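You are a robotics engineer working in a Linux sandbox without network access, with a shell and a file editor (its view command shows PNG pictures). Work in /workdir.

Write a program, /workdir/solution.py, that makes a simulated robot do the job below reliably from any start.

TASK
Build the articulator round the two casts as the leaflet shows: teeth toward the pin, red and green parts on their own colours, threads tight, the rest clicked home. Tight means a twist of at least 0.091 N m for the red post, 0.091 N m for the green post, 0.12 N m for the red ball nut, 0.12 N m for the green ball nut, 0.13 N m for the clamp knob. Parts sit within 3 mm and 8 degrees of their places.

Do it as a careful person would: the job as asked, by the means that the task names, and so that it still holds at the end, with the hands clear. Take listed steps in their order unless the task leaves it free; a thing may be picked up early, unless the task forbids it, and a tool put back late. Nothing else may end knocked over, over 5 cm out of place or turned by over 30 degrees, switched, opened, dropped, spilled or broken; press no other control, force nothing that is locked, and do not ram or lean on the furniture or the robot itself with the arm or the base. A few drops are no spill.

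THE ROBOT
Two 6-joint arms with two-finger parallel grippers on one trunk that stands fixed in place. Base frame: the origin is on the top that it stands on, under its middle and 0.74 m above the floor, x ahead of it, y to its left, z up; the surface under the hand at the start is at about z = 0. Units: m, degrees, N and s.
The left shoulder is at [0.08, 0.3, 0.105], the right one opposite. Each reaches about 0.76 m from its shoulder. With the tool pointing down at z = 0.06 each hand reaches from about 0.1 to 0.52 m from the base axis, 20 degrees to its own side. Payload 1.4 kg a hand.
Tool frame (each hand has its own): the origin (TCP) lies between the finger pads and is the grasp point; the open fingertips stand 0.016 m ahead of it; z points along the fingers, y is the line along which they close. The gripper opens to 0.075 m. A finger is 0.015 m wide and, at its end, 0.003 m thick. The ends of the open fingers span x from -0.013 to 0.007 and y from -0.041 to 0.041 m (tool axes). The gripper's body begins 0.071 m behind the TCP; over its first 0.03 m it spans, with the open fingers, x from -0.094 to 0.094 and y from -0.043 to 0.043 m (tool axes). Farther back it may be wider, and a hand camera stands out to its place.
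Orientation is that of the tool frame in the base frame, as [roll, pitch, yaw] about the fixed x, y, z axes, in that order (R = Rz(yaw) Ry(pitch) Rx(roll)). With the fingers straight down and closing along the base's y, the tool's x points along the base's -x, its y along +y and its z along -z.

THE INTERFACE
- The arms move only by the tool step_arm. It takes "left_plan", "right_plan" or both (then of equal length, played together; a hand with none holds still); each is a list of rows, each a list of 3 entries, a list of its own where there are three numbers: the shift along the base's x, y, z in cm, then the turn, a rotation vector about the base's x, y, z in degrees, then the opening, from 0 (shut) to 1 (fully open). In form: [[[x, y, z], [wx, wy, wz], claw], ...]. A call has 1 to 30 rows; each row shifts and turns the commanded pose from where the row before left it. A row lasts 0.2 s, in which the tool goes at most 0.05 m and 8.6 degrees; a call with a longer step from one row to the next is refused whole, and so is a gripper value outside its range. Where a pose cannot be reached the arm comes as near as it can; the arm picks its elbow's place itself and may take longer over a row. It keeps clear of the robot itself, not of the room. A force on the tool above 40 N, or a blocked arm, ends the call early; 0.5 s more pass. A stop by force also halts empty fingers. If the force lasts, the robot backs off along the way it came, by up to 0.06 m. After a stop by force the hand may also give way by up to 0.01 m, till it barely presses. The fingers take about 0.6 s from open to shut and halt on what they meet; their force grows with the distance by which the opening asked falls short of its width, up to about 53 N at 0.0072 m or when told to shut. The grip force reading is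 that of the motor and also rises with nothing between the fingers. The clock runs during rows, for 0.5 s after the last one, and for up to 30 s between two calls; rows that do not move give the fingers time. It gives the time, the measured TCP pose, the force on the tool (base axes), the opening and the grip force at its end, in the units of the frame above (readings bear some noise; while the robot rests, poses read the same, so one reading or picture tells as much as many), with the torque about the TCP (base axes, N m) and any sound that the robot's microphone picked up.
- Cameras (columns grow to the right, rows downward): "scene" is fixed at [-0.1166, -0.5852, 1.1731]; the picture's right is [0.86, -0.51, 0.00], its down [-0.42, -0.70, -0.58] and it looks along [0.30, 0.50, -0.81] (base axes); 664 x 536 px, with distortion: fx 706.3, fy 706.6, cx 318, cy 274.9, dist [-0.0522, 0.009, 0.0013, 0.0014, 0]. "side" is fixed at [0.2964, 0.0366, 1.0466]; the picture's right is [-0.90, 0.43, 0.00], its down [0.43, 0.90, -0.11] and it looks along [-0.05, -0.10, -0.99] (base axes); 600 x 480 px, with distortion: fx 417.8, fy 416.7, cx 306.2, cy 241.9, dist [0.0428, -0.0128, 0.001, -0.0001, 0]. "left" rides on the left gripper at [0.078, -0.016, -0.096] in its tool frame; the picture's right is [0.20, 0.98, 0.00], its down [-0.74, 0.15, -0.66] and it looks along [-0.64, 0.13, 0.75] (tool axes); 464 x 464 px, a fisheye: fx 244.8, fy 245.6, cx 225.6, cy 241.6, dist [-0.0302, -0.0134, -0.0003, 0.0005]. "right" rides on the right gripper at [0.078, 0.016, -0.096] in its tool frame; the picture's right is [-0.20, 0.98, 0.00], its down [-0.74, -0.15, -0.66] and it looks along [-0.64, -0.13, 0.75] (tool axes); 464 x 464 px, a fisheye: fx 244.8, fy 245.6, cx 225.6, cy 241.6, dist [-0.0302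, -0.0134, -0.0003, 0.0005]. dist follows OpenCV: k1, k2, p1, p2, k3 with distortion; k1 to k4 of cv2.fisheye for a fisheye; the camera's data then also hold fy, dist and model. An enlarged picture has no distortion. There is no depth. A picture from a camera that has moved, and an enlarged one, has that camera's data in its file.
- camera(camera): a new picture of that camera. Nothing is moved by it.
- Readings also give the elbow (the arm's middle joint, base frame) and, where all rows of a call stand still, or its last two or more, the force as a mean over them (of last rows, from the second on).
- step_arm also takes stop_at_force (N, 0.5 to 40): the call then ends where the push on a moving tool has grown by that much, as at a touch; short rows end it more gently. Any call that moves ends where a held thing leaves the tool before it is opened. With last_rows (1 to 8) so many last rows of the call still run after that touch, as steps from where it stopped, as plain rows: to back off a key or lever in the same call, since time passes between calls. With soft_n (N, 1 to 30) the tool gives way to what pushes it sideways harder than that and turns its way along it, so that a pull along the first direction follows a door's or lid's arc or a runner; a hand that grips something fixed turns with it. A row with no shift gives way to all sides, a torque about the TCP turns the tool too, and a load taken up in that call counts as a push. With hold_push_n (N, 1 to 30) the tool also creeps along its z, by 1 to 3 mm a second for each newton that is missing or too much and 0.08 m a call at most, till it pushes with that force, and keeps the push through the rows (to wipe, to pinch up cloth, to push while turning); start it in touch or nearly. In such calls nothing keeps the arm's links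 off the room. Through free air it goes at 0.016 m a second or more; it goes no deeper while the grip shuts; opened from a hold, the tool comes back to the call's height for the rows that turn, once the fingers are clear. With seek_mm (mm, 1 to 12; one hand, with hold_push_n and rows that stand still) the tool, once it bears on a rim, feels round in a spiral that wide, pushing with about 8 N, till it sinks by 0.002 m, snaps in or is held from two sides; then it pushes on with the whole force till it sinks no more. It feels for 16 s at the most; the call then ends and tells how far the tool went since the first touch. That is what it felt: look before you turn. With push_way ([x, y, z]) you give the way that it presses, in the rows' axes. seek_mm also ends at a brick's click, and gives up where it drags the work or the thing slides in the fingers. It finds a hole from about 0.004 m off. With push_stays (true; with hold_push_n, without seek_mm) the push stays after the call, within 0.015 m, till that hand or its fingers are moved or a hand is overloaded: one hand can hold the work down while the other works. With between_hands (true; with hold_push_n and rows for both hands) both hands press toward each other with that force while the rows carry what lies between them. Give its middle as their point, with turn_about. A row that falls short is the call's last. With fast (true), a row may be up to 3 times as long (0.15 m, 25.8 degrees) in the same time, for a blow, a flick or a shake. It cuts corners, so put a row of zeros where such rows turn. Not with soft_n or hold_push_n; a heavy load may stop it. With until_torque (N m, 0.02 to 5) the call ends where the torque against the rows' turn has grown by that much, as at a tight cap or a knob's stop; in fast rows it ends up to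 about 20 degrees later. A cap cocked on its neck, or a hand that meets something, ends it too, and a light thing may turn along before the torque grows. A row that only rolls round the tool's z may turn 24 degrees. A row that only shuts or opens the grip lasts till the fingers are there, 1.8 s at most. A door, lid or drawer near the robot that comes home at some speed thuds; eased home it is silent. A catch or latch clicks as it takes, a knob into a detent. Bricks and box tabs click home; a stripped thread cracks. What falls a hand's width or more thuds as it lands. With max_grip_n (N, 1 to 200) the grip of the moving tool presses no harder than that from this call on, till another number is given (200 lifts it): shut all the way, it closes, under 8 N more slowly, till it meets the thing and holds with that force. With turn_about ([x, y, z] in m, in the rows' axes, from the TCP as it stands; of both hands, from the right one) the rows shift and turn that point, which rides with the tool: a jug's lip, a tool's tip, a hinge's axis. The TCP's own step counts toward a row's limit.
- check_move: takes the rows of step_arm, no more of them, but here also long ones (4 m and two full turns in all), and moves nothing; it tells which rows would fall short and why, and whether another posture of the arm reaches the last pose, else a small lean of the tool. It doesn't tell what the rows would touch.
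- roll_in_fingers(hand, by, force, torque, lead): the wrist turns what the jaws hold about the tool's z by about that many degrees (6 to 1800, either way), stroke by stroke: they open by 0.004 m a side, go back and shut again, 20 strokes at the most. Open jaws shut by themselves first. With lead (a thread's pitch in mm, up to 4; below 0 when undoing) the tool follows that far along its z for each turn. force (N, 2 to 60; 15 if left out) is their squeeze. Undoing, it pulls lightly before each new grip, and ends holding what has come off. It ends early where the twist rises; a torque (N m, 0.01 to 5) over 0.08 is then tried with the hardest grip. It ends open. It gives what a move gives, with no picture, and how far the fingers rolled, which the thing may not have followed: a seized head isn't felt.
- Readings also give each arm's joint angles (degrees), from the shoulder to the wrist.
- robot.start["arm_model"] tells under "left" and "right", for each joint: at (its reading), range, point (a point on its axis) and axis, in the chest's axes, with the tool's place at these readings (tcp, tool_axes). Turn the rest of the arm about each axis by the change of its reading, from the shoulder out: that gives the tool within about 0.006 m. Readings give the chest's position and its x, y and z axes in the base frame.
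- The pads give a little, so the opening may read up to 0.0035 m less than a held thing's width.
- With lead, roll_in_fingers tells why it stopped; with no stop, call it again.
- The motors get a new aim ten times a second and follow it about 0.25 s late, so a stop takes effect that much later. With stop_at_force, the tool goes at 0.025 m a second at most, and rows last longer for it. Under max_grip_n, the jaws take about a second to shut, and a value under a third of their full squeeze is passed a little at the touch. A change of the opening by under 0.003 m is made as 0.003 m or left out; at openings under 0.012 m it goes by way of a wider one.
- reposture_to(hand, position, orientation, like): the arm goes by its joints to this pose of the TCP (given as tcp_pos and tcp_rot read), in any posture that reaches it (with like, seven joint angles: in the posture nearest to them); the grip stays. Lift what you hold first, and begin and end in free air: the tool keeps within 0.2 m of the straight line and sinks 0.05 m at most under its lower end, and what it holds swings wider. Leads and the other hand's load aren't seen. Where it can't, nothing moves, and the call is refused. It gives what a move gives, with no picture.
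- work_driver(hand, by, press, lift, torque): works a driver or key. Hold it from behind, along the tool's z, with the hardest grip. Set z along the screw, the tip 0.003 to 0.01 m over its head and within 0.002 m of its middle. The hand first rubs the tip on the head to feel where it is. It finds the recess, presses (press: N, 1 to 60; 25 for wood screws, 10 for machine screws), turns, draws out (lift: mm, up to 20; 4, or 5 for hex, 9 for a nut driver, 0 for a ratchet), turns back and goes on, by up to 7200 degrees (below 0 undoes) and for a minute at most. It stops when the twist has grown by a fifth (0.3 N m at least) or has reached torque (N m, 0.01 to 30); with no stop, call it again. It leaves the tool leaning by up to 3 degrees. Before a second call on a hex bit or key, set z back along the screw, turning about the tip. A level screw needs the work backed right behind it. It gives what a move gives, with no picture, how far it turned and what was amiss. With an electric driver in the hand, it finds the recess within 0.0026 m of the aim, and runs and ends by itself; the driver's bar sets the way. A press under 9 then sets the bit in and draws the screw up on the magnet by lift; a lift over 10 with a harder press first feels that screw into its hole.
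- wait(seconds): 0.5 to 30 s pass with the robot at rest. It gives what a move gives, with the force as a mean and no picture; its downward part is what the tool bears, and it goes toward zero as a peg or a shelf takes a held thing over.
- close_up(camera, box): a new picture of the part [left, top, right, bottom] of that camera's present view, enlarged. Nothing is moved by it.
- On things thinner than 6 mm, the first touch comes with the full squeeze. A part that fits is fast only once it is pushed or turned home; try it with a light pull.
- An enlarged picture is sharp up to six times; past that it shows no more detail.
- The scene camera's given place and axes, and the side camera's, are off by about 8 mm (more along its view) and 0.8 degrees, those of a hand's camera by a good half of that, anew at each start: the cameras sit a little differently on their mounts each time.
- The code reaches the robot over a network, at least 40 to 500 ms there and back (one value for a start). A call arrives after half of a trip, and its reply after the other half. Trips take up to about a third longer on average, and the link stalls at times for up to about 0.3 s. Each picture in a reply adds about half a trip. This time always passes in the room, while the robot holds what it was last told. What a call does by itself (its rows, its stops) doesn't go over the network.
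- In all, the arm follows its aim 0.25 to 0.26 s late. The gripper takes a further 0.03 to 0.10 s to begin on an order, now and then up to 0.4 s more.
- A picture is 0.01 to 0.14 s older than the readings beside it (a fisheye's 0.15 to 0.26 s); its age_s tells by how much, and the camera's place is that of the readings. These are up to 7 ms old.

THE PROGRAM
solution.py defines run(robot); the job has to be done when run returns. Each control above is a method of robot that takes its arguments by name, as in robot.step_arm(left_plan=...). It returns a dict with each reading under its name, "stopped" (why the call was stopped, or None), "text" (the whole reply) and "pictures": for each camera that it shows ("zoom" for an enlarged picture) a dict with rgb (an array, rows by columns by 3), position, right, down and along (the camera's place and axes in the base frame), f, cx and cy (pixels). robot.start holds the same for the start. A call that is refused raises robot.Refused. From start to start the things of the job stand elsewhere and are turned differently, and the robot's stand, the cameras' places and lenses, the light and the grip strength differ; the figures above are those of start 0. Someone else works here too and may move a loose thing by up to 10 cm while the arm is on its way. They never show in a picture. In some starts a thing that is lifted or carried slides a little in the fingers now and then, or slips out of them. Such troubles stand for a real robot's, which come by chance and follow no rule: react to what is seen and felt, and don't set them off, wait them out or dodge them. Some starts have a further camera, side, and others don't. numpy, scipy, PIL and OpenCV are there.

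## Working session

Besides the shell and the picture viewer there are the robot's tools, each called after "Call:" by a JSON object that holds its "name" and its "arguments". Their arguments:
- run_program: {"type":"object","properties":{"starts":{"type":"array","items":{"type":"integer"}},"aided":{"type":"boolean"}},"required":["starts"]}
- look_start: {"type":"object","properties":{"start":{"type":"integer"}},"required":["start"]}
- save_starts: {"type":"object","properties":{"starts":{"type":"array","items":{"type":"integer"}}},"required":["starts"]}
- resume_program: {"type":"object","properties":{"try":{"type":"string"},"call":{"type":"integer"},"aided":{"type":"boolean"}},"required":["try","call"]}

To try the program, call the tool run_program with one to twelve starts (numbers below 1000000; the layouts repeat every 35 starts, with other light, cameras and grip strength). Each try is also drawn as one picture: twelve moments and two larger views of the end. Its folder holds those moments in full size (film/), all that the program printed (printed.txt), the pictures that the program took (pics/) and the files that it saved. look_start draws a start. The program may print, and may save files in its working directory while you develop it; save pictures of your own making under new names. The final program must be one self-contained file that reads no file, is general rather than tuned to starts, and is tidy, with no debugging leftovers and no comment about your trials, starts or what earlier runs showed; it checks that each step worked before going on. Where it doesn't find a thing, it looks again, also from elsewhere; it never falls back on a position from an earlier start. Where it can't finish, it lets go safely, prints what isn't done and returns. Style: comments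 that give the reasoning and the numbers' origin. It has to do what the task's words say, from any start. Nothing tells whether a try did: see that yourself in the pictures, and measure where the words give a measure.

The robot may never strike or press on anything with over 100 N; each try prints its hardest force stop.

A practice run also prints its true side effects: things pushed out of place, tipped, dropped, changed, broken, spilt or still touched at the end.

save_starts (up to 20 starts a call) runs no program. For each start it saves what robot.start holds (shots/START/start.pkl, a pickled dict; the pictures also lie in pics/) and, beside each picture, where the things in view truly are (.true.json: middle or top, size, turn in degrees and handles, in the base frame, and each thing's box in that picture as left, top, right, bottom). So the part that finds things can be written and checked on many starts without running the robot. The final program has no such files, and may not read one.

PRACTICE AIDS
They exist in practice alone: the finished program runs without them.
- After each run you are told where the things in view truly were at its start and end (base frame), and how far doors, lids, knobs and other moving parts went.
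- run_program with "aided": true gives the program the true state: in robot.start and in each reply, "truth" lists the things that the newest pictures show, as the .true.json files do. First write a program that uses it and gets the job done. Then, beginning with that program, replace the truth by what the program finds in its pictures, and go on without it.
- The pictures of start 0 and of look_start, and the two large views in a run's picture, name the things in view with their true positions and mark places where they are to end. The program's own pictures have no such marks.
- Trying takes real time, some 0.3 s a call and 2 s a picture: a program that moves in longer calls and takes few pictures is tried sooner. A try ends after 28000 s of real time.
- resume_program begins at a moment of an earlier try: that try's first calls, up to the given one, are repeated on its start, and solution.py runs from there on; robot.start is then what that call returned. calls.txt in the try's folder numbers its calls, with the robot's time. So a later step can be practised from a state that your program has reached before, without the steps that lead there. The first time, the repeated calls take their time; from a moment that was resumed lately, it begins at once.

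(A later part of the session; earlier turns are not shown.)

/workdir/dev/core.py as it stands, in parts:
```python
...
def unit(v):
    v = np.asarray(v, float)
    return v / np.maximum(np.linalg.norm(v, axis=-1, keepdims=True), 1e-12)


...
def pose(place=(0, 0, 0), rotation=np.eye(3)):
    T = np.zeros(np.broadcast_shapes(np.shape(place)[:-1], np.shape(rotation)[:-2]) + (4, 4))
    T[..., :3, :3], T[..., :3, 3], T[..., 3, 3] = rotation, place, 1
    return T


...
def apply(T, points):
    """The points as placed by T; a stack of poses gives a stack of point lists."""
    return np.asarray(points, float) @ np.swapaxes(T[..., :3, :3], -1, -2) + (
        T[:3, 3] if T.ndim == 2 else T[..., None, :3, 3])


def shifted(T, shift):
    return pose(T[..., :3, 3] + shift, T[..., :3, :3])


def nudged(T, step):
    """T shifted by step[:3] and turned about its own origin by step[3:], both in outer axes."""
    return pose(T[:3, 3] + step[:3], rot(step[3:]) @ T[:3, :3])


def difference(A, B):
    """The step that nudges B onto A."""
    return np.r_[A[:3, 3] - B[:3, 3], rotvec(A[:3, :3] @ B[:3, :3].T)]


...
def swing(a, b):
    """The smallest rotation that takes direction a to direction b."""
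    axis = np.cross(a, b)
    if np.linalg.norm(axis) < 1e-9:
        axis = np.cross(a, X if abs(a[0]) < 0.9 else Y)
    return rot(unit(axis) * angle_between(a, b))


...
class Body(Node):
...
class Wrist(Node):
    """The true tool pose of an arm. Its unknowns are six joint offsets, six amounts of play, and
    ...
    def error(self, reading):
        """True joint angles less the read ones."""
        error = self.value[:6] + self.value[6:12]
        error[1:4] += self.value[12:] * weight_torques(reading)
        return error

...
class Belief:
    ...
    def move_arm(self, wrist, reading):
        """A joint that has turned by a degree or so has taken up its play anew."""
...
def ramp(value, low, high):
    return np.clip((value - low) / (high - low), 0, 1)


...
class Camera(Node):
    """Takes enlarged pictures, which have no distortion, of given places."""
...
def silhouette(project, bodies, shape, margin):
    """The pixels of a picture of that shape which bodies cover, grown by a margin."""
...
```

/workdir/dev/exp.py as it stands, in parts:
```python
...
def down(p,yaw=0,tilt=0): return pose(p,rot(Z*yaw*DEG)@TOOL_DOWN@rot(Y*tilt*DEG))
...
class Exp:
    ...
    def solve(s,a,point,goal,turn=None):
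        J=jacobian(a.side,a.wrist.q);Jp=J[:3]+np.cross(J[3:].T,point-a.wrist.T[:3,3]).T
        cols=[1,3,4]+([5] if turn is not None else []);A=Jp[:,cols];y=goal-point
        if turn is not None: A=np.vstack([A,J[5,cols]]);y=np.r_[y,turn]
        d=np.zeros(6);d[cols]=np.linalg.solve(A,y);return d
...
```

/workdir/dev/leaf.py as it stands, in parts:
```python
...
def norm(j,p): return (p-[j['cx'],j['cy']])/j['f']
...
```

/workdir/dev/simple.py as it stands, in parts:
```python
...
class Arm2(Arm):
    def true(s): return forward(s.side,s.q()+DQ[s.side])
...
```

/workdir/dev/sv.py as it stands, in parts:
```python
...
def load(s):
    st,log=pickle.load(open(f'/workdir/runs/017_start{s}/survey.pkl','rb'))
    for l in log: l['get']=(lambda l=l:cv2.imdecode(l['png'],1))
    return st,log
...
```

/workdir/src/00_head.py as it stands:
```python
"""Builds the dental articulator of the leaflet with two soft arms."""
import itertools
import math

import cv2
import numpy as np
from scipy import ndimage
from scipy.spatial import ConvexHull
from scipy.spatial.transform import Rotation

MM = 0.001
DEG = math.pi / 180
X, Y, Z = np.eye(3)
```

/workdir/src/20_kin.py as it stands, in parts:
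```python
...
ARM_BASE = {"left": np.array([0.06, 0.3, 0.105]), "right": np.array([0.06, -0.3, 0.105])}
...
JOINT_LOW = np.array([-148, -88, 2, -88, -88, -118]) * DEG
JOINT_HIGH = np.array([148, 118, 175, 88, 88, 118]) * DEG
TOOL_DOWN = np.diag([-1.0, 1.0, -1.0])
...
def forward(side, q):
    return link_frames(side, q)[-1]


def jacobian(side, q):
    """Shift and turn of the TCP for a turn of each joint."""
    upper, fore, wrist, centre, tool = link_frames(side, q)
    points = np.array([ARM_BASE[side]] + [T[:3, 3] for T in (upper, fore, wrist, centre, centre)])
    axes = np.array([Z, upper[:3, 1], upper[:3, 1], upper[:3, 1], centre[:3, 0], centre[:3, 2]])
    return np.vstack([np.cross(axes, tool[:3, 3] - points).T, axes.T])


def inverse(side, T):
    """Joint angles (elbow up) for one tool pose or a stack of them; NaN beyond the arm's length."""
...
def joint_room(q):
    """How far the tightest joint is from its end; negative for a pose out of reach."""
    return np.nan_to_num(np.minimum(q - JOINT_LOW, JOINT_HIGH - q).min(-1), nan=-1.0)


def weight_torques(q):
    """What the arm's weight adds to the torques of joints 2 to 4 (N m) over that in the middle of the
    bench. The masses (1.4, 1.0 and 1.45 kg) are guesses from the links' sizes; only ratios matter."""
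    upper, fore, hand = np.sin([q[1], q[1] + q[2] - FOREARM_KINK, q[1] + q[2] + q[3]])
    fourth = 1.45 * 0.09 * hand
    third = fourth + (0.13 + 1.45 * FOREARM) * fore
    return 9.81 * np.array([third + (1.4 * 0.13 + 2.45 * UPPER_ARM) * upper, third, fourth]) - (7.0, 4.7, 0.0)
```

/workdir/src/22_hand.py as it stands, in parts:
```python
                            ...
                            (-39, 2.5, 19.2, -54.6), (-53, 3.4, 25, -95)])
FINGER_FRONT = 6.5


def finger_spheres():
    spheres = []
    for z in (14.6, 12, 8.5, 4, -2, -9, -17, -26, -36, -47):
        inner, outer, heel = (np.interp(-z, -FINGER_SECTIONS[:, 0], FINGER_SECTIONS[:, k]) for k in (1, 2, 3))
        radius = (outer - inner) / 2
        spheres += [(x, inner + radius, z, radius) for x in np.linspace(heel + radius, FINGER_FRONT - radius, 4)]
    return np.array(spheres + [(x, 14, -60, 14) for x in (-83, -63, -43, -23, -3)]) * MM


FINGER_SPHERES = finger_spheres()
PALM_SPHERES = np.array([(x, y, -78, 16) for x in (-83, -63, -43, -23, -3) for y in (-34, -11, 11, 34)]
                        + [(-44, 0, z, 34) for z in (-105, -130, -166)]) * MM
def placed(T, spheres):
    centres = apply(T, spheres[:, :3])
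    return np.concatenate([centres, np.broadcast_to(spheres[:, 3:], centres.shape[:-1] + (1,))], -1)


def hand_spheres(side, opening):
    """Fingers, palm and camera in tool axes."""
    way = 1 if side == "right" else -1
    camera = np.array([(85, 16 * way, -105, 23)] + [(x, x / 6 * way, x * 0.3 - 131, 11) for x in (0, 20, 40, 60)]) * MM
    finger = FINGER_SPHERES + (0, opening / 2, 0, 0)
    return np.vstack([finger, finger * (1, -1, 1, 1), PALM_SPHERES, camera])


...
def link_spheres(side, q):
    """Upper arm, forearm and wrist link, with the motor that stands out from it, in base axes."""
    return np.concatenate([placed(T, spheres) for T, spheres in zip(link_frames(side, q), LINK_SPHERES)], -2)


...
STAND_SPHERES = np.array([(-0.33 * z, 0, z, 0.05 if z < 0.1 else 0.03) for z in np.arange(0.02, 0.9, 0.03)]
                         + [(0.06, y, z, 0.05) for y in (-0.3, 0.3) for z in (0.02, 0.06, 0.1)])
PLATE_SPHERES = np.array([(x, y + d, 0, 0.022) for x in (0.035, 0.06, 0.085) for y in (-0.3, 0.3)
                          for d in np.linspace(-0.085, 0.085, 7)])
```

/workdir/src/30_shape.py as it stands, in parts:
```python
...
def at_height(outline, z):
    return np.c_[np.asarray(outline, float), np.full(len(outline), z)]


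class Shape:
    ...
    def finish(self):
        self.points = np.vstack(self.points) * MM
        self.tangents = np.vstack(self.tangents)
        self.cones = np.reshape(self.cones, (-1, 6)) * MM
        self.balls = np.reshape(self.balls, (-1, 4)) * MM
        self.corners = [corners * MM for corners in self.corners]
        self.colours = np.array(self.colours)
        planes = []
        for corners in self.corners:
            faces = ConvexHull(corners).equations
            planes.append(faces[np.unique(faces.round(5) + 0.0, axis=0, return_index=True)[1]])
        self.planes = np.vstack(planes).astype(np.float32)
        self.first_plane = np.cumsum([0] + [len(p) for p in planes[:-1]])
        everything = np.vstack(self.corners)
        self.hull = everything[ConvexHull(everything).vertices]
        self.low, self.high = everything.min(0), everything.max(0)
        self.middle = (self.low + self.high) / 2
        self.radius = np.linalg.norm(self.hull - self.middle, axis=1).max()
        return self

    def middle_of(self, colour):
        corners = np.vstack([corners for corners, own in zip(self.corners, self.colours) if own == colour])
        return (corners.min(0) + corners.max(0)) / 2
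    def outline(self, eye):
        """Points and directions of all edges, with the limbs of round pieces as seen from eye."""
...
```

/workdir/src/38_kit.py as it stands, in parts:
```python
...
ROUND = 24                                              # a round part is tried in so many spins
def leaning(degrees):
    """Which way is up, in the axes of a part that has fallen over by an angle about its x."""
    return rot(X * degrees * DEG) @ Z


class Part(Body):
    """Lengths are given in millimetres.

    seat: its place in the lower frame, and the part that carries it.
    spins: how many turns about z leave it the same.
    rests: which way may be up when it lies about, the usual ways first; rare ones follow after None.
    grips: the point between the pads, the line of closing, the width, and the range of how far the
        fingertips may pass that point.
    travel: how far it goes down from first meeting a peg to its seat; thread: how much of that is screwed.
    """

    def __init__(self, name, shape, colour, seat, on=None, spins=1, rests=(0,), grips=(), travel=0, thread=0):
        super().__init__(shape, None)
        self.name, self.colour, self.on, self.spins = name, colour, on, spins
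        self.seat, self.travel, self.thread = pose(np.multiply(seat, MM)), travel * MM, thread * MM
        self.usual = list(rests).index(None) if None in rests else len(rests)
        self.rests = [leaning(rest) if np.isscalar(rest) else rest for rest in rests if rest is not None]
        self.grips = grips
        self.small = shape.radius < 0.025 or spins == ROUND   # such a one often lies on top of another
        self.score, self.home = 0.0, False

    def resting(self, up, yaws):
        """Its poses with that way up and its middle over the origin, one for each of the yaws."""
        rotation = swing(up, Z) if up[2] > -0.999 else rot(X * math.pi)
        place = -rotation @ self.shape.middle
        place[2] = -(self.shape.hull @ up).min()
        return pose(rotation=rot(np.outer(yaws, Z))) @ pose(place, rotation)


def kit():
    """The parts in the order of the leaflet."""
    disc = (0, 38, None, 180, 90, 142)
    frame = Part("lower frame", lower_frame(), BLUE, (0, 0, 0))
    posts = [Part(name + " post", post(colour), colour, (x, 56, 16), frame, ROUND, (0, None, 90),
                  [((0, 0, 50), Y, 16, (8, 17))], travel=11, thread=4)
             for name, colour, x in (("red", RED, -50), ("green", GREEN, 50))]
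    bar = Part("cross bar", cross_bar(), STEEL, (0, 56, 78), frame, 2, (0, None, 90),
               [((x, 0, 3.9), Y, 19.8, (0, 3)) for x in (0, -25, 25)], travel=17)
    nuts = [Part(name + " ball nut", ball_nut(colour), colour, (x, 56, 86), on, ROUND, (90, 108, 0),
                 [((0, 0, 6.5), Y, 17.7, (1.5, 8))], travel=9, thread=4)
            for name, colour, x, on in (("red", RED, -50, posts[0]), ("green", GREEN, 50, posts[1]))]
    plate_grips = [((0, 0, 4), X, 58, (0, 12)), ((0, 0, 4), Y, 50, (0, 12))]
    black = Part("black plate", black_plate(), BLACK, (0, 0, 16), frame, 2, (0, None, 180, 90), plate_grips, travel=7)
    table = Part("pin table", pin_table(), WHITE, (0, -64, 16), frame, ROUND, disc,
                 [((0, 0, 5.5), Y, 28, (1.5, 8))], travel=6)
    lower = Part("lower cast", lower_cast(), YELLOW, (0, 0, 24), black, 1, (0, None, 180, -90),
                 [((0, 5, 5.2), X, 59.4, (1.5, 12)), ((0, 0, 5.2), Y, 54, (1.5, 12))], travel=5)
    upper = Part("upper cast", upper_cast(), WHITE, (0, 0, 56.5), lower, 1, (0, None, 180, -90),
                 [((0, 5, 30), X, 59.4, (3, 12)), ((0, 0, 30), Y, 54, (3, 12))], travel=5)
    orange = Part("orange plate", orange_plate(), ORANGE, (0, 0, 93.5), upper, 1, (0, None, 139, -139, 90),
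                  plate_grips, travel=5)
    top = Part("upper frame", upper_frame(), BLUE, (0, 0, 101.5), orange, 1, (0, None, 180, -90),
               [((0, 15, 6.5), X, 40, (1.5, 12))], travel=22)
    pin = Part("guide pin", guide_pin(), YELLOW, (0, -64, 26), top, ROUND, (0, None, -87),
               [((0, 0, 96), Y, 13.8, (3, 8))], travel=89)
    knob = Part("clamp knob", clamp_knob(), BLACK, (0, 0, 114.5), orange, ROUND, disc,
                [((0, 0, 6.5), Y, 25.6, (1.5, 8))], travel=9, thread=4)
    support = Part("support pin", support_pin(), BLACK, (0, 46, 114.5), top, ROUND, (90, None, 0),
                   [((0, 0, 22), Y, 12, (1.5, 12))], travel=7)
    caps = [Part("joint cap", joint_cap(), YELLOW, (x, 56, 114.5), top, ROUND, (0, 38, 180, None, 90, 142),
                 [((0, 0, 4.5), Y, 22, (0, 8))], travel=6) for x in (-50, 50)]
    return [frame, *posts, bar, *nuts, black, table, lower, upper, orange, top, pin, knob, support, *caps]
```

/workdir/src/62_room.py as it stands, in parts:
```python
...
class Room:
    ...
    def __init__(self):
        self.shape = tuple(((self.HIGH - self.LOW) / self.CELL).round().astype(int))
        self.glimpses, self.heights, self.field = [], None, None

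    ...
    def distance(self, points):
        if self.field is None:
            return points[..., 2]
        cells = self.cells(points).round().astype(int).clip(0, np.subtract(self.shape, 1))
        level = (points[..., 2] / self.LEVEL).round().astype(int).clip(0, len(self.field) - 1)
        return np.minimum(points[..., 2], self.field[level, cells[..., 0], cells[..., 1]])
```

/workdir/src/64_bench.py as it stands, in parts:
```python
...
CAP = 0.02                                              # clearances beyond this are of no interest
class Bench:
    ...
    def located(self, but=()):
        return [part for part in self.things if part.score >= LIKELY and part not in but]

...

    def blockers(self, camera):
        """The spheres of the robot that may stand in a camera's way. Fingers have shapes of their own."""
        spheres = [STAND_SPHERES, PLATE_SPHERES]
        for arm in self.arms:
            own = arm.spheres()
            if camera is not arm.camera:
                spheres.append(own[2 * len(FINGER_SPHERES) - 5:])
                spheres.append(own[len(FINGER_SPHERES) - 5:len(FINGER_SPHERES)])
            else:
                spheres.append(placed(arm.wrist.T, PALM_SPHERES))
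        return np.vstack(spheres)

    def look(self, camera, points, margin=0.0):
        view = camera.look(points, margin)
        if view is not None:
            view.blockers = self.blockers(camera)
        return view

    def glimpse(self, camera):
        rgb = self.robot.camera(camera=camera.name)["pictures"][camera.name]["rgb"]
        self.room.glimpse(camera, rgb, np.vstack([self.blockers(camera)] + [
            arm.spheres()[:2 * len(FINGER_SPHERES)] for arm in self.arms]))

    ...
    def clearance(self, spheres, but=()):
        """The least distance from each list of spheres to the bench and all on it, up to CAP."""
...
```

View /workdir/tmp/m.png

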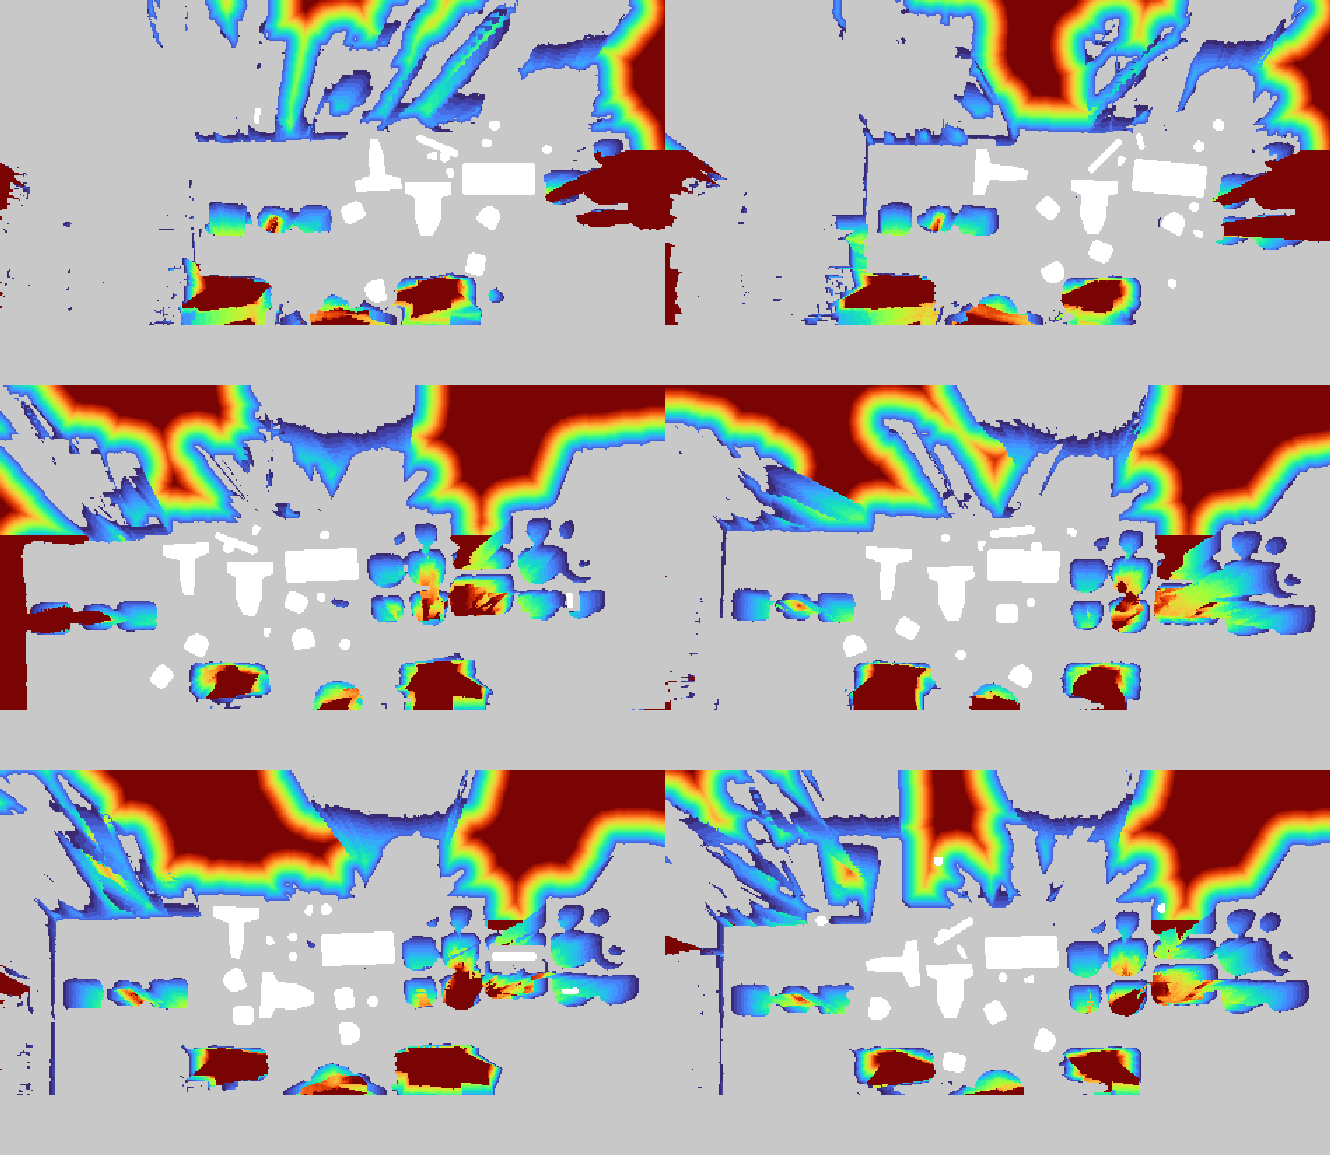

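View /workdir/start0/pics/000_scene.png

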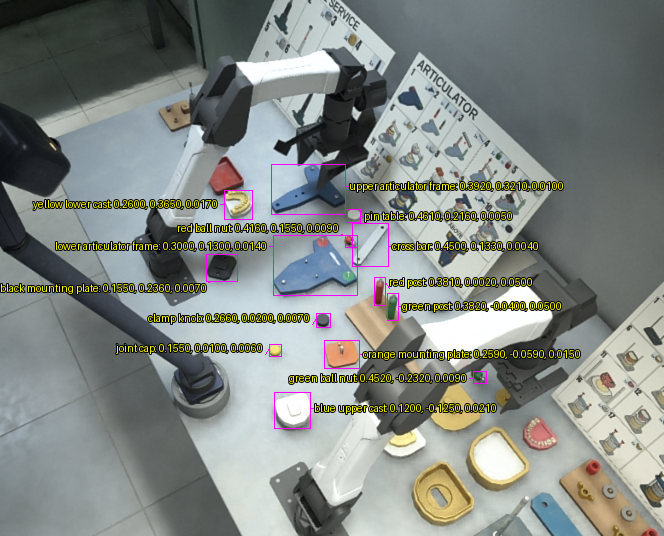

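```bash
cd /workdir; python3 - <<'E'
import re
def sub(f,a,b):
    t=open(f).read(); assert a in t,(f,a); open(f,'w').write(t.replace(a,b))
sub('src/00_head.py','from scipy.spatial import ConvexHull\n','from scipy.spatial import ConvexHull\nfrom scipy.spatial.distance import cdist\n')
sub('src/00_head.py','import math\n','import math\nfrom collections import namedtuple\n')
sub('src/00_head.py','X, Y, Z = np.eye(3)\n','''X, Y, Z = np.eye(3)


class Setback(Exception):
    """A step did not work out, and is to be tried again from a new look."""
''')
sub('src/20_kin.py','''def weight_torques''','''def inverse_leaning(side, T):
    """As inverse(), but the tool leans outward where the wrist cannot bend so far, as happens high up."""
    for _ in range(5):
        q = inverse(side, T)
        excess = np.nan_to_num(np.maximum(q[..., 3:4] - 82 * DEG, 0), nan=10 * DEG)
        axis = np.cross(unit((T[..., :3, 3] - ARM_BASE[side]) * (1, 1, 0)), Z)
        T = pose(T[..., :3, 3], rot(axis * 0.7 * excess) @ T[..., :3, :3])
    return inverse(side, T)


def weight_torques''')
sub('src/22_hand.py','''    centres = apply(T, spheres[:, :3])
    return np.concatenate([centres, np.broadcast_to(spheres[:, 3:], centres.shape[:-1] + (1,))], -1)


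def hand_spheres(side, opening):
    """Fingers, palm and camera in tool axes."""
    way = 1 if side == "right" else -1
    camera = np.array([(85, 16 * way, -105, 23)] + [(x, x / 6 * way, x * 0.3 - 131, 11) for x in (0, 20, 40, 60)]) * MM
    finger = FINGER_SPHERES + (0, opening / 2, 0, 0)
    return np.vstack([finger, finger * (1, -1, 1, 1), PALM_SPHERES, camera])
''','''    centres = apply(T, spheres[..., :3])
    return np.concatenate([centres, np.broadcast_to(spheres[..., 3:], centres.shape[:-1] + (1,))], -1)


def gap_between(spheres, others):
    """The least gap from each of a stack of sphere lists to one other list."""
    flat = spheres.reshape(-1, 4)
    gaps = (cdist(flat[:, :3], others[:, :3]) - others[:, 3]).min(1) - flat[:, 3]
    return gaps.reshape(spheres.shape[:-1]).min(-1)


def finger_spheres(opening):
    """Both blades in tool axes, for one opening or a stack of them."""
    blade = BLADE_SPHERES + np.multiply.outer(opening, (0, 0.5, 0, 0))[..., None, :]
    return np.concatenate([blade, blade * (1, -1, 1, 1)], -2)


def hand_spheres(side):
    """The fingers' carriages at any opening, the palm and the camera, in tool axes."""
    way = 1 if side == "right" else -1
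    camera = np.array([(85, 16 * way, -105, 23)] + [(x, x / 6 * way, x * 0.3 - 131, 11) for x in (0, 20, 40, 60)]) * MM
    return np.vstack([PALM_SPHERES, camera])
''')
sub('src/22_hand.py','def finger_spheres():','def blade_spheres():')
sub('src/22_hand.py','FINGER_SPHERES = finger_spheres()','BLADE_SPHERES = blade_spheres()')
sub('src/22_hand.py','''    """The fingers' carriages at any opening, the palm and the camera, in tool axes."""''','''    """The palm and the camera in tool axes."""''')
sub('src/22_hand.py','FINGER_FRONT = 6.5\n','FINGER_FRONT = 6.5\nTIP = np.array([0.001, 0.0, 0.016])                     # the middle between the fingertips, in tool axes\n')
sub('src/30_shape.py','''        self.radius = np.linalg.norm(self.hull - self.middle, axis=1).max()
''','''        self.radius = np.linalg.norm(self.hull - self.middle, axis=1).max()
        edges = self.outline(X)[0]
        edges = edges[np.unique((edges / (8 * MM)).round(), axis=0, return_index=True)[1]]
        self.spheres = np.c_[edges, np.full(len(edges), 2 * MM)]   # stand for it while it is carried
''')
sub('src/38_kit.py','''        self.grips = grips
''','''        self.grips = grips_at(grips, spins == ROUND)
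''')
sub('src/38_kit.py','''class Part(Body):''','''Grips = namedtuple("Grips", "pose width price")


def grips_at(sites, is_round):
    """The tool poses, in a part's axes, that hold it at the sites: from every side round the line of
    closing and to several depths. Deep holds at the first site are the cheapest."""
    grips = []
    for number, (point, line, width, (least, most)) in enumerate(sites):
        for angle, flip in itertools.product(np.arange(-180, 180, 7.5), (0,) if is_round else (0, 180)):
            axes = swing(Y, line) @ rot(Y * angle * DEG) @ TOOL_DOWN @ rot(Z * flip * DEG)
            for depth in np.linspace(least, most, 1 + min(5, round((most - least) / 1.3))):
                grips.append((pose(np.multiply(point, MM) + axes @ (Z * depth * MM - TIP), axes), width * MM,
                              0.3 * number + math.exp((least - depth) / 3)))
    return Grips(*map(np.array, zip(*grips))) if grips else None


class Part(Body):''')
E
cat > src/50_arm.py <<'E'


# ======================================================================================
# Moving an arm. Joint angles are true ones, as believed, unless they are called readings.
# ======================================================================================

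FULL_OPENING = 0.075
# Fitted to the logged aims, readings and forces of many moves: the stiffness of the joints (N m per
# radian), and how far a sliding joint trails its aim (give or take 0.2 degrees).
STIFFNESS = np.array([80, 80, 80, 10, 10, 10])
LAG = np.array([0.4, 0.85, 1.0, 0.82, 0.84, 1.0]) * DEG
GRIP_STIFFNESS = 53 / 0.0072                            # N per metre that the opening asked falls short


def read_pose(reply, side):
    return pose(reply[side + "_tcp_pos"], Rotation.from_euler("xyz", reply[side + "_tcp_rot"], degrees=True).as_matrix())


def joint_line(*stations, step=2 * DEG):
    return np.vstack([stations[0]] + [np.linspace(a, b, 2 + int(np.abs(b - a).max() / step))[1:]
                                      for a, b in zip(stations, stations[1:])])


class Arm:
    def __init__(self, robot, belief, side):
        self.robot, self.belief, self.side = robot, belief, side
        self.aim = read_pose(robot.start, side)         # the commanded pose, which the rows count from
        self.wrist = Wrist(side, inverse(side, self.aim))
        belief.add(self.wrist, Wrist.SPREAD)
        self.camera = Camera(robot, belief, side, self.wrist)
        self.fingers = [Body(finger(way), np.eye(4), self.wrist) for way in (-1, 1)]
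        self.opening, self.load, self.clicks = FULL_OPENING, None, 0
        # Turned to its own side and drawn up, it is out of the other's way and of the fixed cameras'.
        self.parking = np.array([95 if side == "left" else -95, -25, 94, 80, 0, 0]) * DEG
        self.note(robot.start)

    def note(self, reply):
        self.reply, self.width = reply, reply[self.side + "_gripper_width"]
        self.force, self.torque = (np.array(reply[self.side + name]) for name in ("_wrist_force", "_torque"))
        self.clicks += "click" in reply.get("text", "")
        self.belief.move_arm(self.wrist, inverse(self.side, read_pose(reply, self.side)))
        for body, way in zip(self.fingers, (-1, 1)):
            body.value = pose(Y * way * self.width / 2)

    def spheres(self, blades=True):
        fingers = finger_spheres(self.width)
        hand = np.vstack([fingers[blades | (fingers[:, 3] > 0.012)], hand_spheres(self.side)])
        return np.vstack([placed(self.wrist.T, hand), link_spheres(self.side, self.wrist.q)])

    def reading_for(self, q):
        return q - self.wrist.error(q - self.wrist.error(q))

    def room(self, q):
        """As joint_room(), for the readings that go with these angles."""
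        return joint_room(q - self.wrist.value[:6])

    def send(self, aims, **options):
        """Plays one row for each of the joint aims. Tells whether all of them were carried out."""
        rows, longest = [], 3 if options.get("fast") else 1
        for q in aims:
            T = forward(self.side, np.clip(q, JOINT_LOW, JOINT_HIGH))
            step = difference(T, self.aim)
            count = 1 + int(max(np.linalg.norm(step[:3]) / 0.048, np.linalg.norm(step[3:]) / (8.4 * DEG)) / longest)
            rows += [[(step[:3] * 100 / count).tolist(), (step[3:] / DEG / count).tolist(),
                      self.opening / FULL_OPENING]] * count
            self.aim = T
        for first in range(0, len(rows), 30):
            self.note(self.robot.step_arm(**{self.side + "_plan": rows[first:first + 30]}, **options))
            if self.reply["stopped"] or "out of reach" in self.reply["text"]:
                self.regain_aim()
                return False
        return True

    def regain_aim(self):
        """After a call that ended early the commanded pose is known only if the reply tells of it."""
        reply, self.aim = self.reply, read_pose(self.reply, self.side)
        if "now the measured one" not in reply["text"]:
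            try:
                self.note(self.robot.reposture_to(hand=self.side, position=reply[self.side + "_tcp_pos"],
                                                  orientation=reply[self.side + "_tcp_rot"],
                                                  like=reply[self.side + "_joint angles"]))
            except self.robot.Refused:
                pass

    def follow(self, path, speed=0.045, bias=0.0, **options):
        """Moves along a dense joint path, speed metres a row at most and gently at both ends."""
        readings = np.array([self.wrist.reading] + [self.reading_for(q) for q in path[1:]])
        poses = forward(self.side, readings)
        steps = np.array([difference(b, a) for a, b in zip(poses, poses[1:])])
        lengths = np.maximum(np.linalg.norm(steps[:, :3], axis=1), 0.32 * np.linalg.norm(steps[:, 3:], axis=1)) + 1e-9
        gone = np.cumsum(lengths) - lengths / 2
        rows = np.r_[0, np.cumsum(lengths / np.minimum(speed, 0.004 + 0.7 * np.minimum(gone, lengths.sum() - gone)))]
        times = np.linspace(0, rows[-1], 2 + int(rows[-1]))
        readings = np.stack([np.interp(times, rows, column) for column in readings.T], 1)
        aims, way = [], np.zeros(6)
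        for before, after in zip(readings, readings[1:]):
            way = np.where(np.abs(after - before) > 0.02 * DEG, np.sign(after - before), way)
            aims.append(after + LAG * way + bias)
        return self.send(aims + aims[-1:], **options)

    def line_to(self, T):
        """The joint path that takes the tool straight to T, leaning it only where it must."""
        start = self.wrist.T
        step = difference(T, start)
        count = 2 + int(max(np.linalg.norm(step[:3]) / (3 * MM), np.linalg.norm(step[3:]) / (2 * DEG)))
        poses = np.array([nudged(start, step * share) for share in np.linspace(0, 1, count)])
        path = inverse(self.side, poses)
        if self.room(path[1:]).min() < 0:
            path = np.where(self.room(path)[:, None] < 0, inverse_leaning(self.side, poses), path)
        if np.isnan(path).any():
            raise Setback("the arm does not reach")
        return path

    def point_jacobian(self, point):
        matrix = jacobian(self.side, self.wrist.q)
        matrix[:3] += np.cross(matrix[3:].T, point - self.wrist.T[:3, 3]).T
        return matrix

    def fine_turns(self, point, shift, turn):
        """The turns of joints 2, 4, 5 and 6 that shift a point of the hand and turn it about the
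        vertical. The wrist joints run smoothly, and joint 2 alone makes the last way down."""
        turns = np.zeros(6)
        turns[[1, 3, 4, 5]] = np.linalg.solve(self.point_jacobian(point)[np.ix_([0, 1, 2, 5], [1, 3, 4, 5])],
                                              np.r_[shift, turn])
        return turns

    def bias_for(self, point, force):
        """How far the aim must lie beyond the joints for a point of the hand to exert a force."""
        return self.point_jacobian(point)[:3].T @ force / STIFFNESS

    def creep(self, turns):
        """Turns joints by small angles, watching the readings; the others are left at rest."""
        goal = self.wrist.reading + turns
        for _ in range(5):
            miss = (goal - self.wrist.reading) * (turns != 0)
            way = np.sign(miss) * (np.abs(miss) > np.array([1, 1.5, 1.5, 1, 1, 3]) * 0.05 * DEG)
            lead = inverse(self.side, self.aim) - self.wrist.reading
            if not way.any():
                break
            # A joint that is already being dragged the right way follows further; any other is led
            # a little short, since taking an overshoot back is the harder thing.
            lead = np.where(lead * way > 0.6 * LAG, lead + 0.03 * DEG * way, 0.75 * LAG * way)
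            self.send([self.wrist.reading + (lead + miss) * (way != 0)] * 2)
        self.relax()

    def sink(self, angle, bias=0.0):
        """Lowers the hand by joint 2 alone, so that friction holds the others where they were set."""
        start, second = self.wrist.reading, np.eye(6)[1]
        shares = np.linspace(0, 1, 3 + int(abs(angle) / (0.5 * DEG)))[1:]
        aims = [start + second * (LAG[1] * np.sign(angle) + angle * share) for share in shares]
        return self.send(aims + [aims[-1] + bias / 2, aims[-1] + bias])

    def relax(self):
        self.send([self.wrist.reading])

    def set_grip(self, opening):
        self.opening = float(np.clip(opening, 0, FULL_OPENING))
        return self.send([inverse(self.side, self.aim)])
E
cat > src/66_plan.py <<'E'


# ======================================================================================
# Planning: which hand takes a part and how, where it is set down if it has to change hands or be
# turned over, and which way the arm goes. Prices are in units of "somewhat awkward".
# ======================================================================================

FINGER_PLAY = 5 * MM                                    # between an open finger and the part
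DRAW = 0.035                                            # straight up, this frees the guide pin from its sleeve
SHORT = 4 * MM                                          # the last aiming is done this far above a touch
REGRIP = 4.0                                            # the price of setting a part down on the way

Move = namedtuple("Move", "arm take width place final")  # take: the grip; place: the part's pose after it


def opening_for(width):
    return np.minimum(width + 2 * FINGER_PLAY, FULL_OPENING)


def spun(part, T):
    """The poses that look the same as T. The first of a round part has its y level."""
    first = math.atan2(T[2, 1], T[2, 0]) if part.spins == ROUND else 0.0
    return T @ pose(rotation=rot(np.outer(first + np.arange(part.spins) * 2 * math.pi / part.spins, Z)))


def tool_prices(bench, arm, part, places, grips, widths, lift, exact=True):
    """The price of each of the grips on a part that has the pose of the same number; the hand must
    also be able to rise by lift. Unless exact, nothing but the bench top counts as in the way."""
    tools = places @ grips
    prices = np.full(len(tools), np.inf)
    keep = np.flatnonzero(tools[:, 2, 2] < -0.25)
    q = inverse(arm.side, tools[keep])
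    room = np.minimum(arm.room(q), arm.room(inverse(arm.side, shifted(tools[keep], Z * lift))))
    keep, q, room = (array[room > 2 * DEG] for array in (keep, q, room))
    local = finger_spheres(opening_for(widths[keep]))
    fingers, hand = placed(tools[keep], local), placed(tools[keep], hand_spheres(arm.side))
    low, bulk = ((spheres[..., 2] - spheres[..., 3]).min(-1) for spheres in (fingers, hand))
    fine = (low > 0.8 * MM) & (bulk > 3 * MM)
    keep, q, room, local, fingers, bulk = (array[fine] for array in (keep, q, room, local, fingers, bulk))
    if not len(keep):
        return prices
    tilt = np.arccos(-tools[keep, 2, 2].clip(-1, 1))
    reach = np.linalg.norm((tools[keep, :3, 3] - ARM_BASE[arm.side])[:, :2], axis=1)
    price = (tilt / (45 * DEG)) ** 2 + 2 * ramp(room, 12 * DEG, 2 * DEG) ** 2 + (np.abs(reach - 0.3) / 0.2) ** 2
    price += 0.3 * (q[:, 4] / (45 * DEG)) ** 2
    if exact:
        touch = bench.clearance(fingers, [part])
        beside = np.min([bench.clearance(fingers + (0, 0, rise, 0), [part]) for rise in (0.005, 0.02, 0.04)], 0)
        own = apply(grips[keep], local[..., :3])
        own = (part.shape.distance(own.reshape(-1, 3)).reshape(own.shape[:2]) - local[..., 3]).min(1)
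        bulk = bench.arm_clearance(arm, q, [part])
        price += 3 * ramp(beside, 6 * MM, 0) ** 2
        price[(np.minimum(touch, beside) < 0.6 * MM) | (own < FINGER_PLAY - 1.5 * MM) | (bulk < 3 * MM)] = np.inf
    prices[keep] = price + 3 * ramp(bulk, CAP, 0) ** 2
    return prices


def grip_prices(bench, part, T, lift, wanted=None, exact=True):
    """For each arm and each grip on a part at T: the price, and the pose like T that it is had at."""
    places, grips = spun(part, T), part.grips
    prices = np.full((len(bench.arms), len(places), len(grips.pose)), np.inf)
    for number, arm in enumerate(bench.arms):
        asked = np.ones(prices.shape[1:], bool) if wanted is None else np.tile(wanted[number], (len(places), 1))
        # The pads must close on the part's sides at about the same height.
        asked &= np.abs(places[:, 2, :3] @ grips.pose[:, :3, 1].T) < (0.2 if part.spins == ROUND else 0.75)
        spin, grip = np.nonzero(asked)
        if len(spin) and np.linalg.norm(T[:2, 3] - ARM_BASE[arm.side][:2]) < 0.75:
            prices[number, spin, grip] = tool_prices(bench, arm, part, places[spin], grips.pose[grip],
                                                     grips.width[grip], lift, exact)
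    return prices.min(1), places[prices.argmin(1)]


def free_places(bench, part):
    """Poses in which a part can be set down on bare bench, each with the price of its being cramped."""
    room = bench.room
    taken = (room.heights > 0) | silhouette(lambda points: room.cells(points)[:, ::-1], bench.located([part]),
                                            room.shape, 0)
    free = cv2.distanceTransform((~taken).astype(np.uint8), cv2.DIST_L2, 5) * room.CELL

    def free_at(points):
        cells = room.cells(points).round().astype(int).clip(0, np.subtract(room.shape, 1))
        return free[cells[..., 0], cells[..., 1]]
    spots = at_height(np.mgrid[0.08:0.45:0.012, -0.55:0.55:0.012].reshape(2, -1).T, 0)
    worth = np.minimum(free_at(spots), part.shape.radius + 0.035) - 0.06 * np.hypot(spots[:, 0] - 0.24, spots[:, 1])
    places = []
    for _ in range(7):
        spot = spots[worth.argmax()]
        worth[np.linalg.norm(spots - spot, axis=1) < 0.07] = -1
        for up, price in part.layings:
            turns = 1 if abs(up[2]) > 0.999 and part.spins == ROUND else 8
            for T in shifted(part.resting(up, np.arange(turns) * 2 * math.pi / turns), spot):
                gap = free_at(apply(T, part.shape.spheres[:, :3])).min()
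                if gap > 0.012:
                    places.append((T, price + 2 * ramp(gap, 0.035, 0.012)))
    return places


def plan_move(bench, part, seat, penalty=0.0):
    """The first move of the cheapest way to bring a part to its seat, or without a seat just out of the
    way; None if there is none. The penalty is added to the price of each arm's grips."""
    grips = part.grips
    start, start_poses = grip_prices(bench, part, part.T, DRAW)
    start = start + grips.price + penalty

    def move(total, poses, final):
        arm, grip = np.unravel_index(total.argmin(), total.shape)
        return Move(bench.arms[arm], inv(part.T) @ start_poses[arm, grip] @ grips.pose[grip], grips.width[grip],
                    poses[arm, grip] @ grips.pose[grip], final)
    if np.isinf(start.min()):
        return None
    goal = np.full(start.shape, np.inf)
    if seat is not None:
        goal, goal_poses = grip_prices(bench, part, seat, part.travel + SHORT)
        direct = start + goal
        if direct.min() <= start.min() + (goal + grips.price).min() + REGRIP:
            return move(direct, goal_poses, True) if np.isfinite(direct.min()) else None
    # Each free place is first priced roughly, and exactly once it comes out as the best first stop.
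    places = free_places(bench, part)
    stops = np.array([grip_prices(bench, part, T, DRAW, exact=False)[0] + price for T, price in places])
    exact = {}
    while len(places):
        ahead, onward = goal, np.zeros(len(places))
        for _ in range(3 if seat is not None else 0):
            onward = (stops + ahead + grips.price).min((1, 2)) + REGRIP
            ahead = np.minimum(goal, (stops + onward[:, None, None]).min(0))
        totals = (start + stops).min((1, 2)) + onward
        best = totals.argmin()
        if totals[best] >= (start + goal).min():
            break
        if best in exact:
            return move(start + stops[best], exact[best], False)
        T, price = places[best]
        prices, exact[best] = grip_prices(bench, part, T, DRAW)
        stops[best] = prices + price
    return move(start + goal, goal_poses, True) if np.isfinite((start + goal).min()) else None


def drawn_up(q, lean, wrist):
    """The same bearing with the forearm rising a little, so that the hand is 0.2 m or more up."""
    return np.array([q[0], lean * DEG, (69 - lean) * DEG, wrist * DEG, 0, q[5]])


def plan_route(bench, arm, goal):
    """A joint path to the goal that keeps clear of everything, by way of drawn-up postures if need be."""
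    start = arm.wrist.q
    routes = [(start, goal)]
    for lean, wrist in itertools.product((-30, -10, 15), (80, 45)):
        first, last = drawn_up(start, lean, wrist), drawn_up(goal, lean, wrist)
        routes += [(start, (first + last) / 2, goal), (start, first, goal), (start, last, goal), (start, first, last, goal)]
    for rise in (0.04, 0.09):
        first, last = (inverse_leaning(arm.side, shifted(forward(arm.side, q), Z * rise)) for q in (start, goal))
        if arm.room(np.array([first, last])).min() > 0:
            middle = drawn_up((start + goal) / 2, -10, 60)
            routes += [(start, first, last, goal), (start, first, middle, last, goal), (start, last, goal),
                       (start, first, goal)]
    best, least = None, -np.inf
    for stations in sorted(routes, key=lambda route: np.linalg.norm(np.diff(route, axis=0), axis=1).sum()):
        path = joint_line(*stations)
        gaps = bench.moving_clearance(arm, path)
        # The ends are as close to things as they are; from there the gap has to widen.
        tips = forward(arm.side, path)[:, :3, 3]
        due = [gaps[end] - 3 * MM + 0.15 * np.linalg.norm(tips - tips[end], axis=1) for end in (0, -1)]
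        spare = (gaps - np.minimum(np.minimum(*due), CAP - 2 * MM)).min()
        if spare >= 0:
            return path
        if spare > least and gaps.min() > min(gaps[0], gaps[-1], 6 * MM) - 2 * MM:
            best, least = path, spare
    if best is None:
        raise Setback("there is no free way for the arm")
    return best


def plan_strokes(bench, part):
    """The arm, width and tool poses of the longest sweep that turns a seated part clockwise."""
    grips, best = part.grips, None
    upright = np.flatnonzero(grips.pose[:, 2, 2] < -math.cos(16 * DEG))
    places = part.T @ pose(rotation=rot(np.outer(-np.arange(72) * 5 * DEG, Z)))
    for arm, grip in itertools.product(bench.arms, upright):
        many = np.tile(grips.pose[grip], (72, 1, 1))
        prices = tool_prices(bench, arm, part, places, many, np.full(72, grips.width[grip]), 2 * MM)
        first = np.argmax(prices)                       # joint 6 cannot make a whole turn, so there is a gap
        runs, count = ndimage.label(np.roll(prices, -first) < 4.5)
        for number in range(1, count + 1):
            spins = (np.flatnonzero(runs == number) + first) % 72
            spins = spins[max(0, len(spins) - 41) // 2:][:41]
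            worth = len(spins) / 12 - prices[spins].mean() - grips.price[grip] - 12 * (1 + grips.pose[grip, 2, 2]) ** 0.5
            if len(spins) > 5 and (best is None or worth > best[0]):
                best = worth, arm, grips.width[grip], places[spins] @ grips.pose[grip]
    if best is None:
        raise Setback("no hand can turn the " + part.name)
    return best[1:]
E
python3 - <<'E'
def sub(f,a,b):
    t=open(f).read(); assert a in t,(f,a); open(f,'w').write(t.replace(a,b))
f='/workdir/src/64_bench.py'
t=open(f).read()
i=t.index('    def blockers(self, camera):');j=t.index('    def look(self')
t=t[:i]+'''    def blockers(self, camera):
        """The spheres of the robot that may stand in a camera's way. Fingers have shapes of their own."""
        return np.vstack([STAND_SPHERES, PLATE_SPHERES] + [
            placed(arm.wrist.T, PALM_SPHERES) if camera is arm.camera else arm.spheres(blades=False) for arm in self.arms])

'''+t[j:]
t=t.replace('''            arm.spheres()[:2 * len(FINGER_SPHERES)] for arm in self.arms]))''','''            placed(arm.wrist.T, finger_spheres(arm.width)) for arm in self.arms]))''')
t+='''
    def arm_clearance(self, arm, q, but=()):
        """The same for the hand and links of an arm in a stack of postures, and from the robot too."""
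        hand, links = placed(forward(arm.side, q), hand_spheres(arm.side)), link_spheres(arm.side, q)
        outer = np.concatenate([hand, links[:, 4:]], 1)
        own = (np.linalg.norm(hand[:, :, None, :3] - links[:, None, 2:10, :3], axis=3)
               - hand[:, :, None, 3] - links[:, None, 2:10, 3]).min((1, 2))
        return np.min([self.clearance(outer, but), own, gap_between(outer, self.robot_besides(arm))], 0)

    def robot_besides(self, arm):
        return np.vstack([STAND_SPHERES, PLATE_SPHERES] + [other.spheres() for other in self.arms if other is not arm])

    def moving_clearance(self, arm, q):
        """As arm_clearance(), with the fingers and what they carry."""
        ends = finger_spheres(max(arm.width, arm.opening))
        if arm.load is not None:
            ends = np.vstack([ends, placed(arm.load.value, arm.load.shape.spheres)])
        ends = placed(forward(arm.side, q), ends)
        return np.min([self.arm_clearance(arm, q, [arm.load]), self.clearance(ends, [arm.load]),
                       gap_between(ends, self.robot_besides(arm))], 0)
'''
open(f,'w').write(t)
sub('/workdir/src/38_kit.py','''        self.grips = grips_at''','''        self.layings = [(self.rests[0], 0.0)] + [(leaning(angle), 1.0) for angle in layings]
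        self.grips = grips_at''')
sub('/workdir/src/38_kit.py','grips=(), travel=0, thread=0):','grips=(), travel=0, thread=0,\n                 layings=()):')
sub('/workdir/src/38_kit.py','''[((0, 0, 50), Y, 16, (8, 17))], travel=11, thread=4)''','''[((0, 0, 50), Y, 16, (4, 17))], travel=11, thread=4, layings=(90,))''')
sub('/workdir/src/38_kit.py','''[((0, 0, 6.5), Y, 17.7, (1.5, 8))], travel=9, thread=4)''','''[((0, 0, 6.5), Y, 17.7, (1.5, 8))], travel=9, thread=4, layings=(0,))''')
sub('/workdir/src/38_kit.py','''[((0, 0, 4.5), Y, 22, (0, 8))], travel=6)''','''[((0, 0, 4.5), Y, 22, (0, 8))], travel=6, layings=(90, 97))''')
sub('/workdir/src/38_kit.py','''[((0, 0, 5.5), Y, 28, (1.5, 8))], travel=6)''','''[((0, 0, 5.5), Y, 28, (1.5, 8))], travel=6, layings=(90, 97))''')
sub('/workdir/src/38_kit.py','''[((0, 0, 6.5), Y, 25.6, (1.5, 8))], travel=9, thread=4)''','''[((0, 0, 6.5), Y, 25.6, (1.5, 8))], travel=9, thread=4, layings=(90, 97))''')
sub('/workdir/src/62_room.py','self.glimpses, self.heights, self.field = [], None, None','self.glimpses, self.heights, self.field = [], np.zeros(self.shape), None')
E
cat dev/ds.py; python3 -c "
import json;d=json.load(open('/workdir/shots/20/pics/000_side.true.json'));print(d.keys());print(d['things'][4])"; grep -h -i -o ".\{60\}click.\{60\}" -r runs/*/printed.txt | head -3; grep -h -i "sound" -r runs/*/printed.txt | head
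```

```text
# calibrates the logged data sets; saves per-picture camera poses
import sys,time; sys.path.insert(0,'/workdir/dev')
from dbg import *
B={'lower articulator frame':lower_frame,'black mounting plate':black_plate,'yellow lower cast':lower_cast,'blue upper cast':upper_cast,'orange mounting plate':orange_plate,'cross bar':cross_bar,'upper articulator frame':upper_frame,'guide pin':guide_pin,'pin table':pin_table,'red post':lambda **k:post(RED),'green post':lambda **k:post(GREEN,**k),'red ball nut':lambda **k:ball_nut(RED,**k),'green ball nut':lambda **k:ball_nut(GREEN,**k),'clamp knob':clamp_knob,'joint cap':joint_cap,'support pin':support_pin}
def truepose(t,sh):
    R=rot(Z*t['yaw']*DEG);m=sh.middle.copy();m[2]=t['size'][2]/2
    T=pose(t['centre'],R)@pose(-m)
    if not t['tilt']: T[2,3]=0.01 if T[2,3]>0.006 else 0
    return T
if __name__=='__main__':
  out=[];ims=[]
  for run in ('011_start28','013_start34','013_start11','013_start24'):
    D=pickle.load(open(f'runs/{run}/parts.pkl','rb'));th,log=D[:2]
    b=Belief();W={};Cm={};bod={}
    for side in SIDES:
        W[side]=Wrist(side,np.zeros(6));W[side].value[:6]=DQ[side];b.add(W[side],Wrist.SPREAD*np.r_[[.5]*6,[1]*9]);Cm[side]=Node(nominal_mount(side),W[side]);b.add(Cm[side],[.004]*3+[.5*DEG]*3)
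    for i,t in enumerate(th):
        if t['tilt'] or 'nut' in t['name'] or t['name'] in('guide pin','yellow lower cast','blue upper cast'): continue
        sh=B[t['name']]();bod[i]=Body(sh,truepose(t,sh));b.add(bod[i],[.0004,.0004,.0001,.001,.001,.005])
    for ps in range(2):
      for l in sorted(log,key=lambda l:0 not in l['pics']) if ps==0 else log:
        if not l['pics']: continue
        side=l['side'];w=W[side];p0=list(l['pics'].values())[0]
        b.move_arm(w,inverse(side,picture_pose(p0)@inv(nominal_mount(side))));b.move_arm(w,w.reading)
        for i,p in l['pics'].items():
            if i not in bod: continue
            v=mkview(p,Cm[side],l.get('neutral'));t0=time.time();r=fit(b,[v],[bod[i]],[x for x in bod.values()])[bod[i]];su=b.surprise()
            if ps==0: print(run,side,th[i]['name'],'%.2f %d su %.1f %.2fs'%(*r,su,time.time()-t0))
            if r[0]>0.35 and su<5: b.accept()
            else: b.reject()
        if ps:
            for i,p in l['pics'].items(): out.append(dict(run=run,t=th[i],pic=p,T=Cm[side].T,cov=b.doubt(Cm[side]),neutral=l.get('neutral'),others=[(th[j]['name'],x.T) for j,x in bod.items() if j!=i]))
    for side in SIDES: print(run,side,W[side].value[:6]/DEG,W[side].value[12:]/DEG,difference(Cm[side].value,nominal_mount(side))/([MM]*3+[DEG]*3))
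  pickle.dump(out,open('tmp/ds.pkl','wb'))
dict_keys(['time_s', 'things'])
{'name': 'orange mounting plate', 'centre': [0.054, -0.137, 0.015], 'size': [0.058, 0.05, 0.03], 'yaw': 156.0, 'tilt': 0, 'foot_top_z': [0.0, 0.03], 'box': [363, 344, 402, 386]}
```

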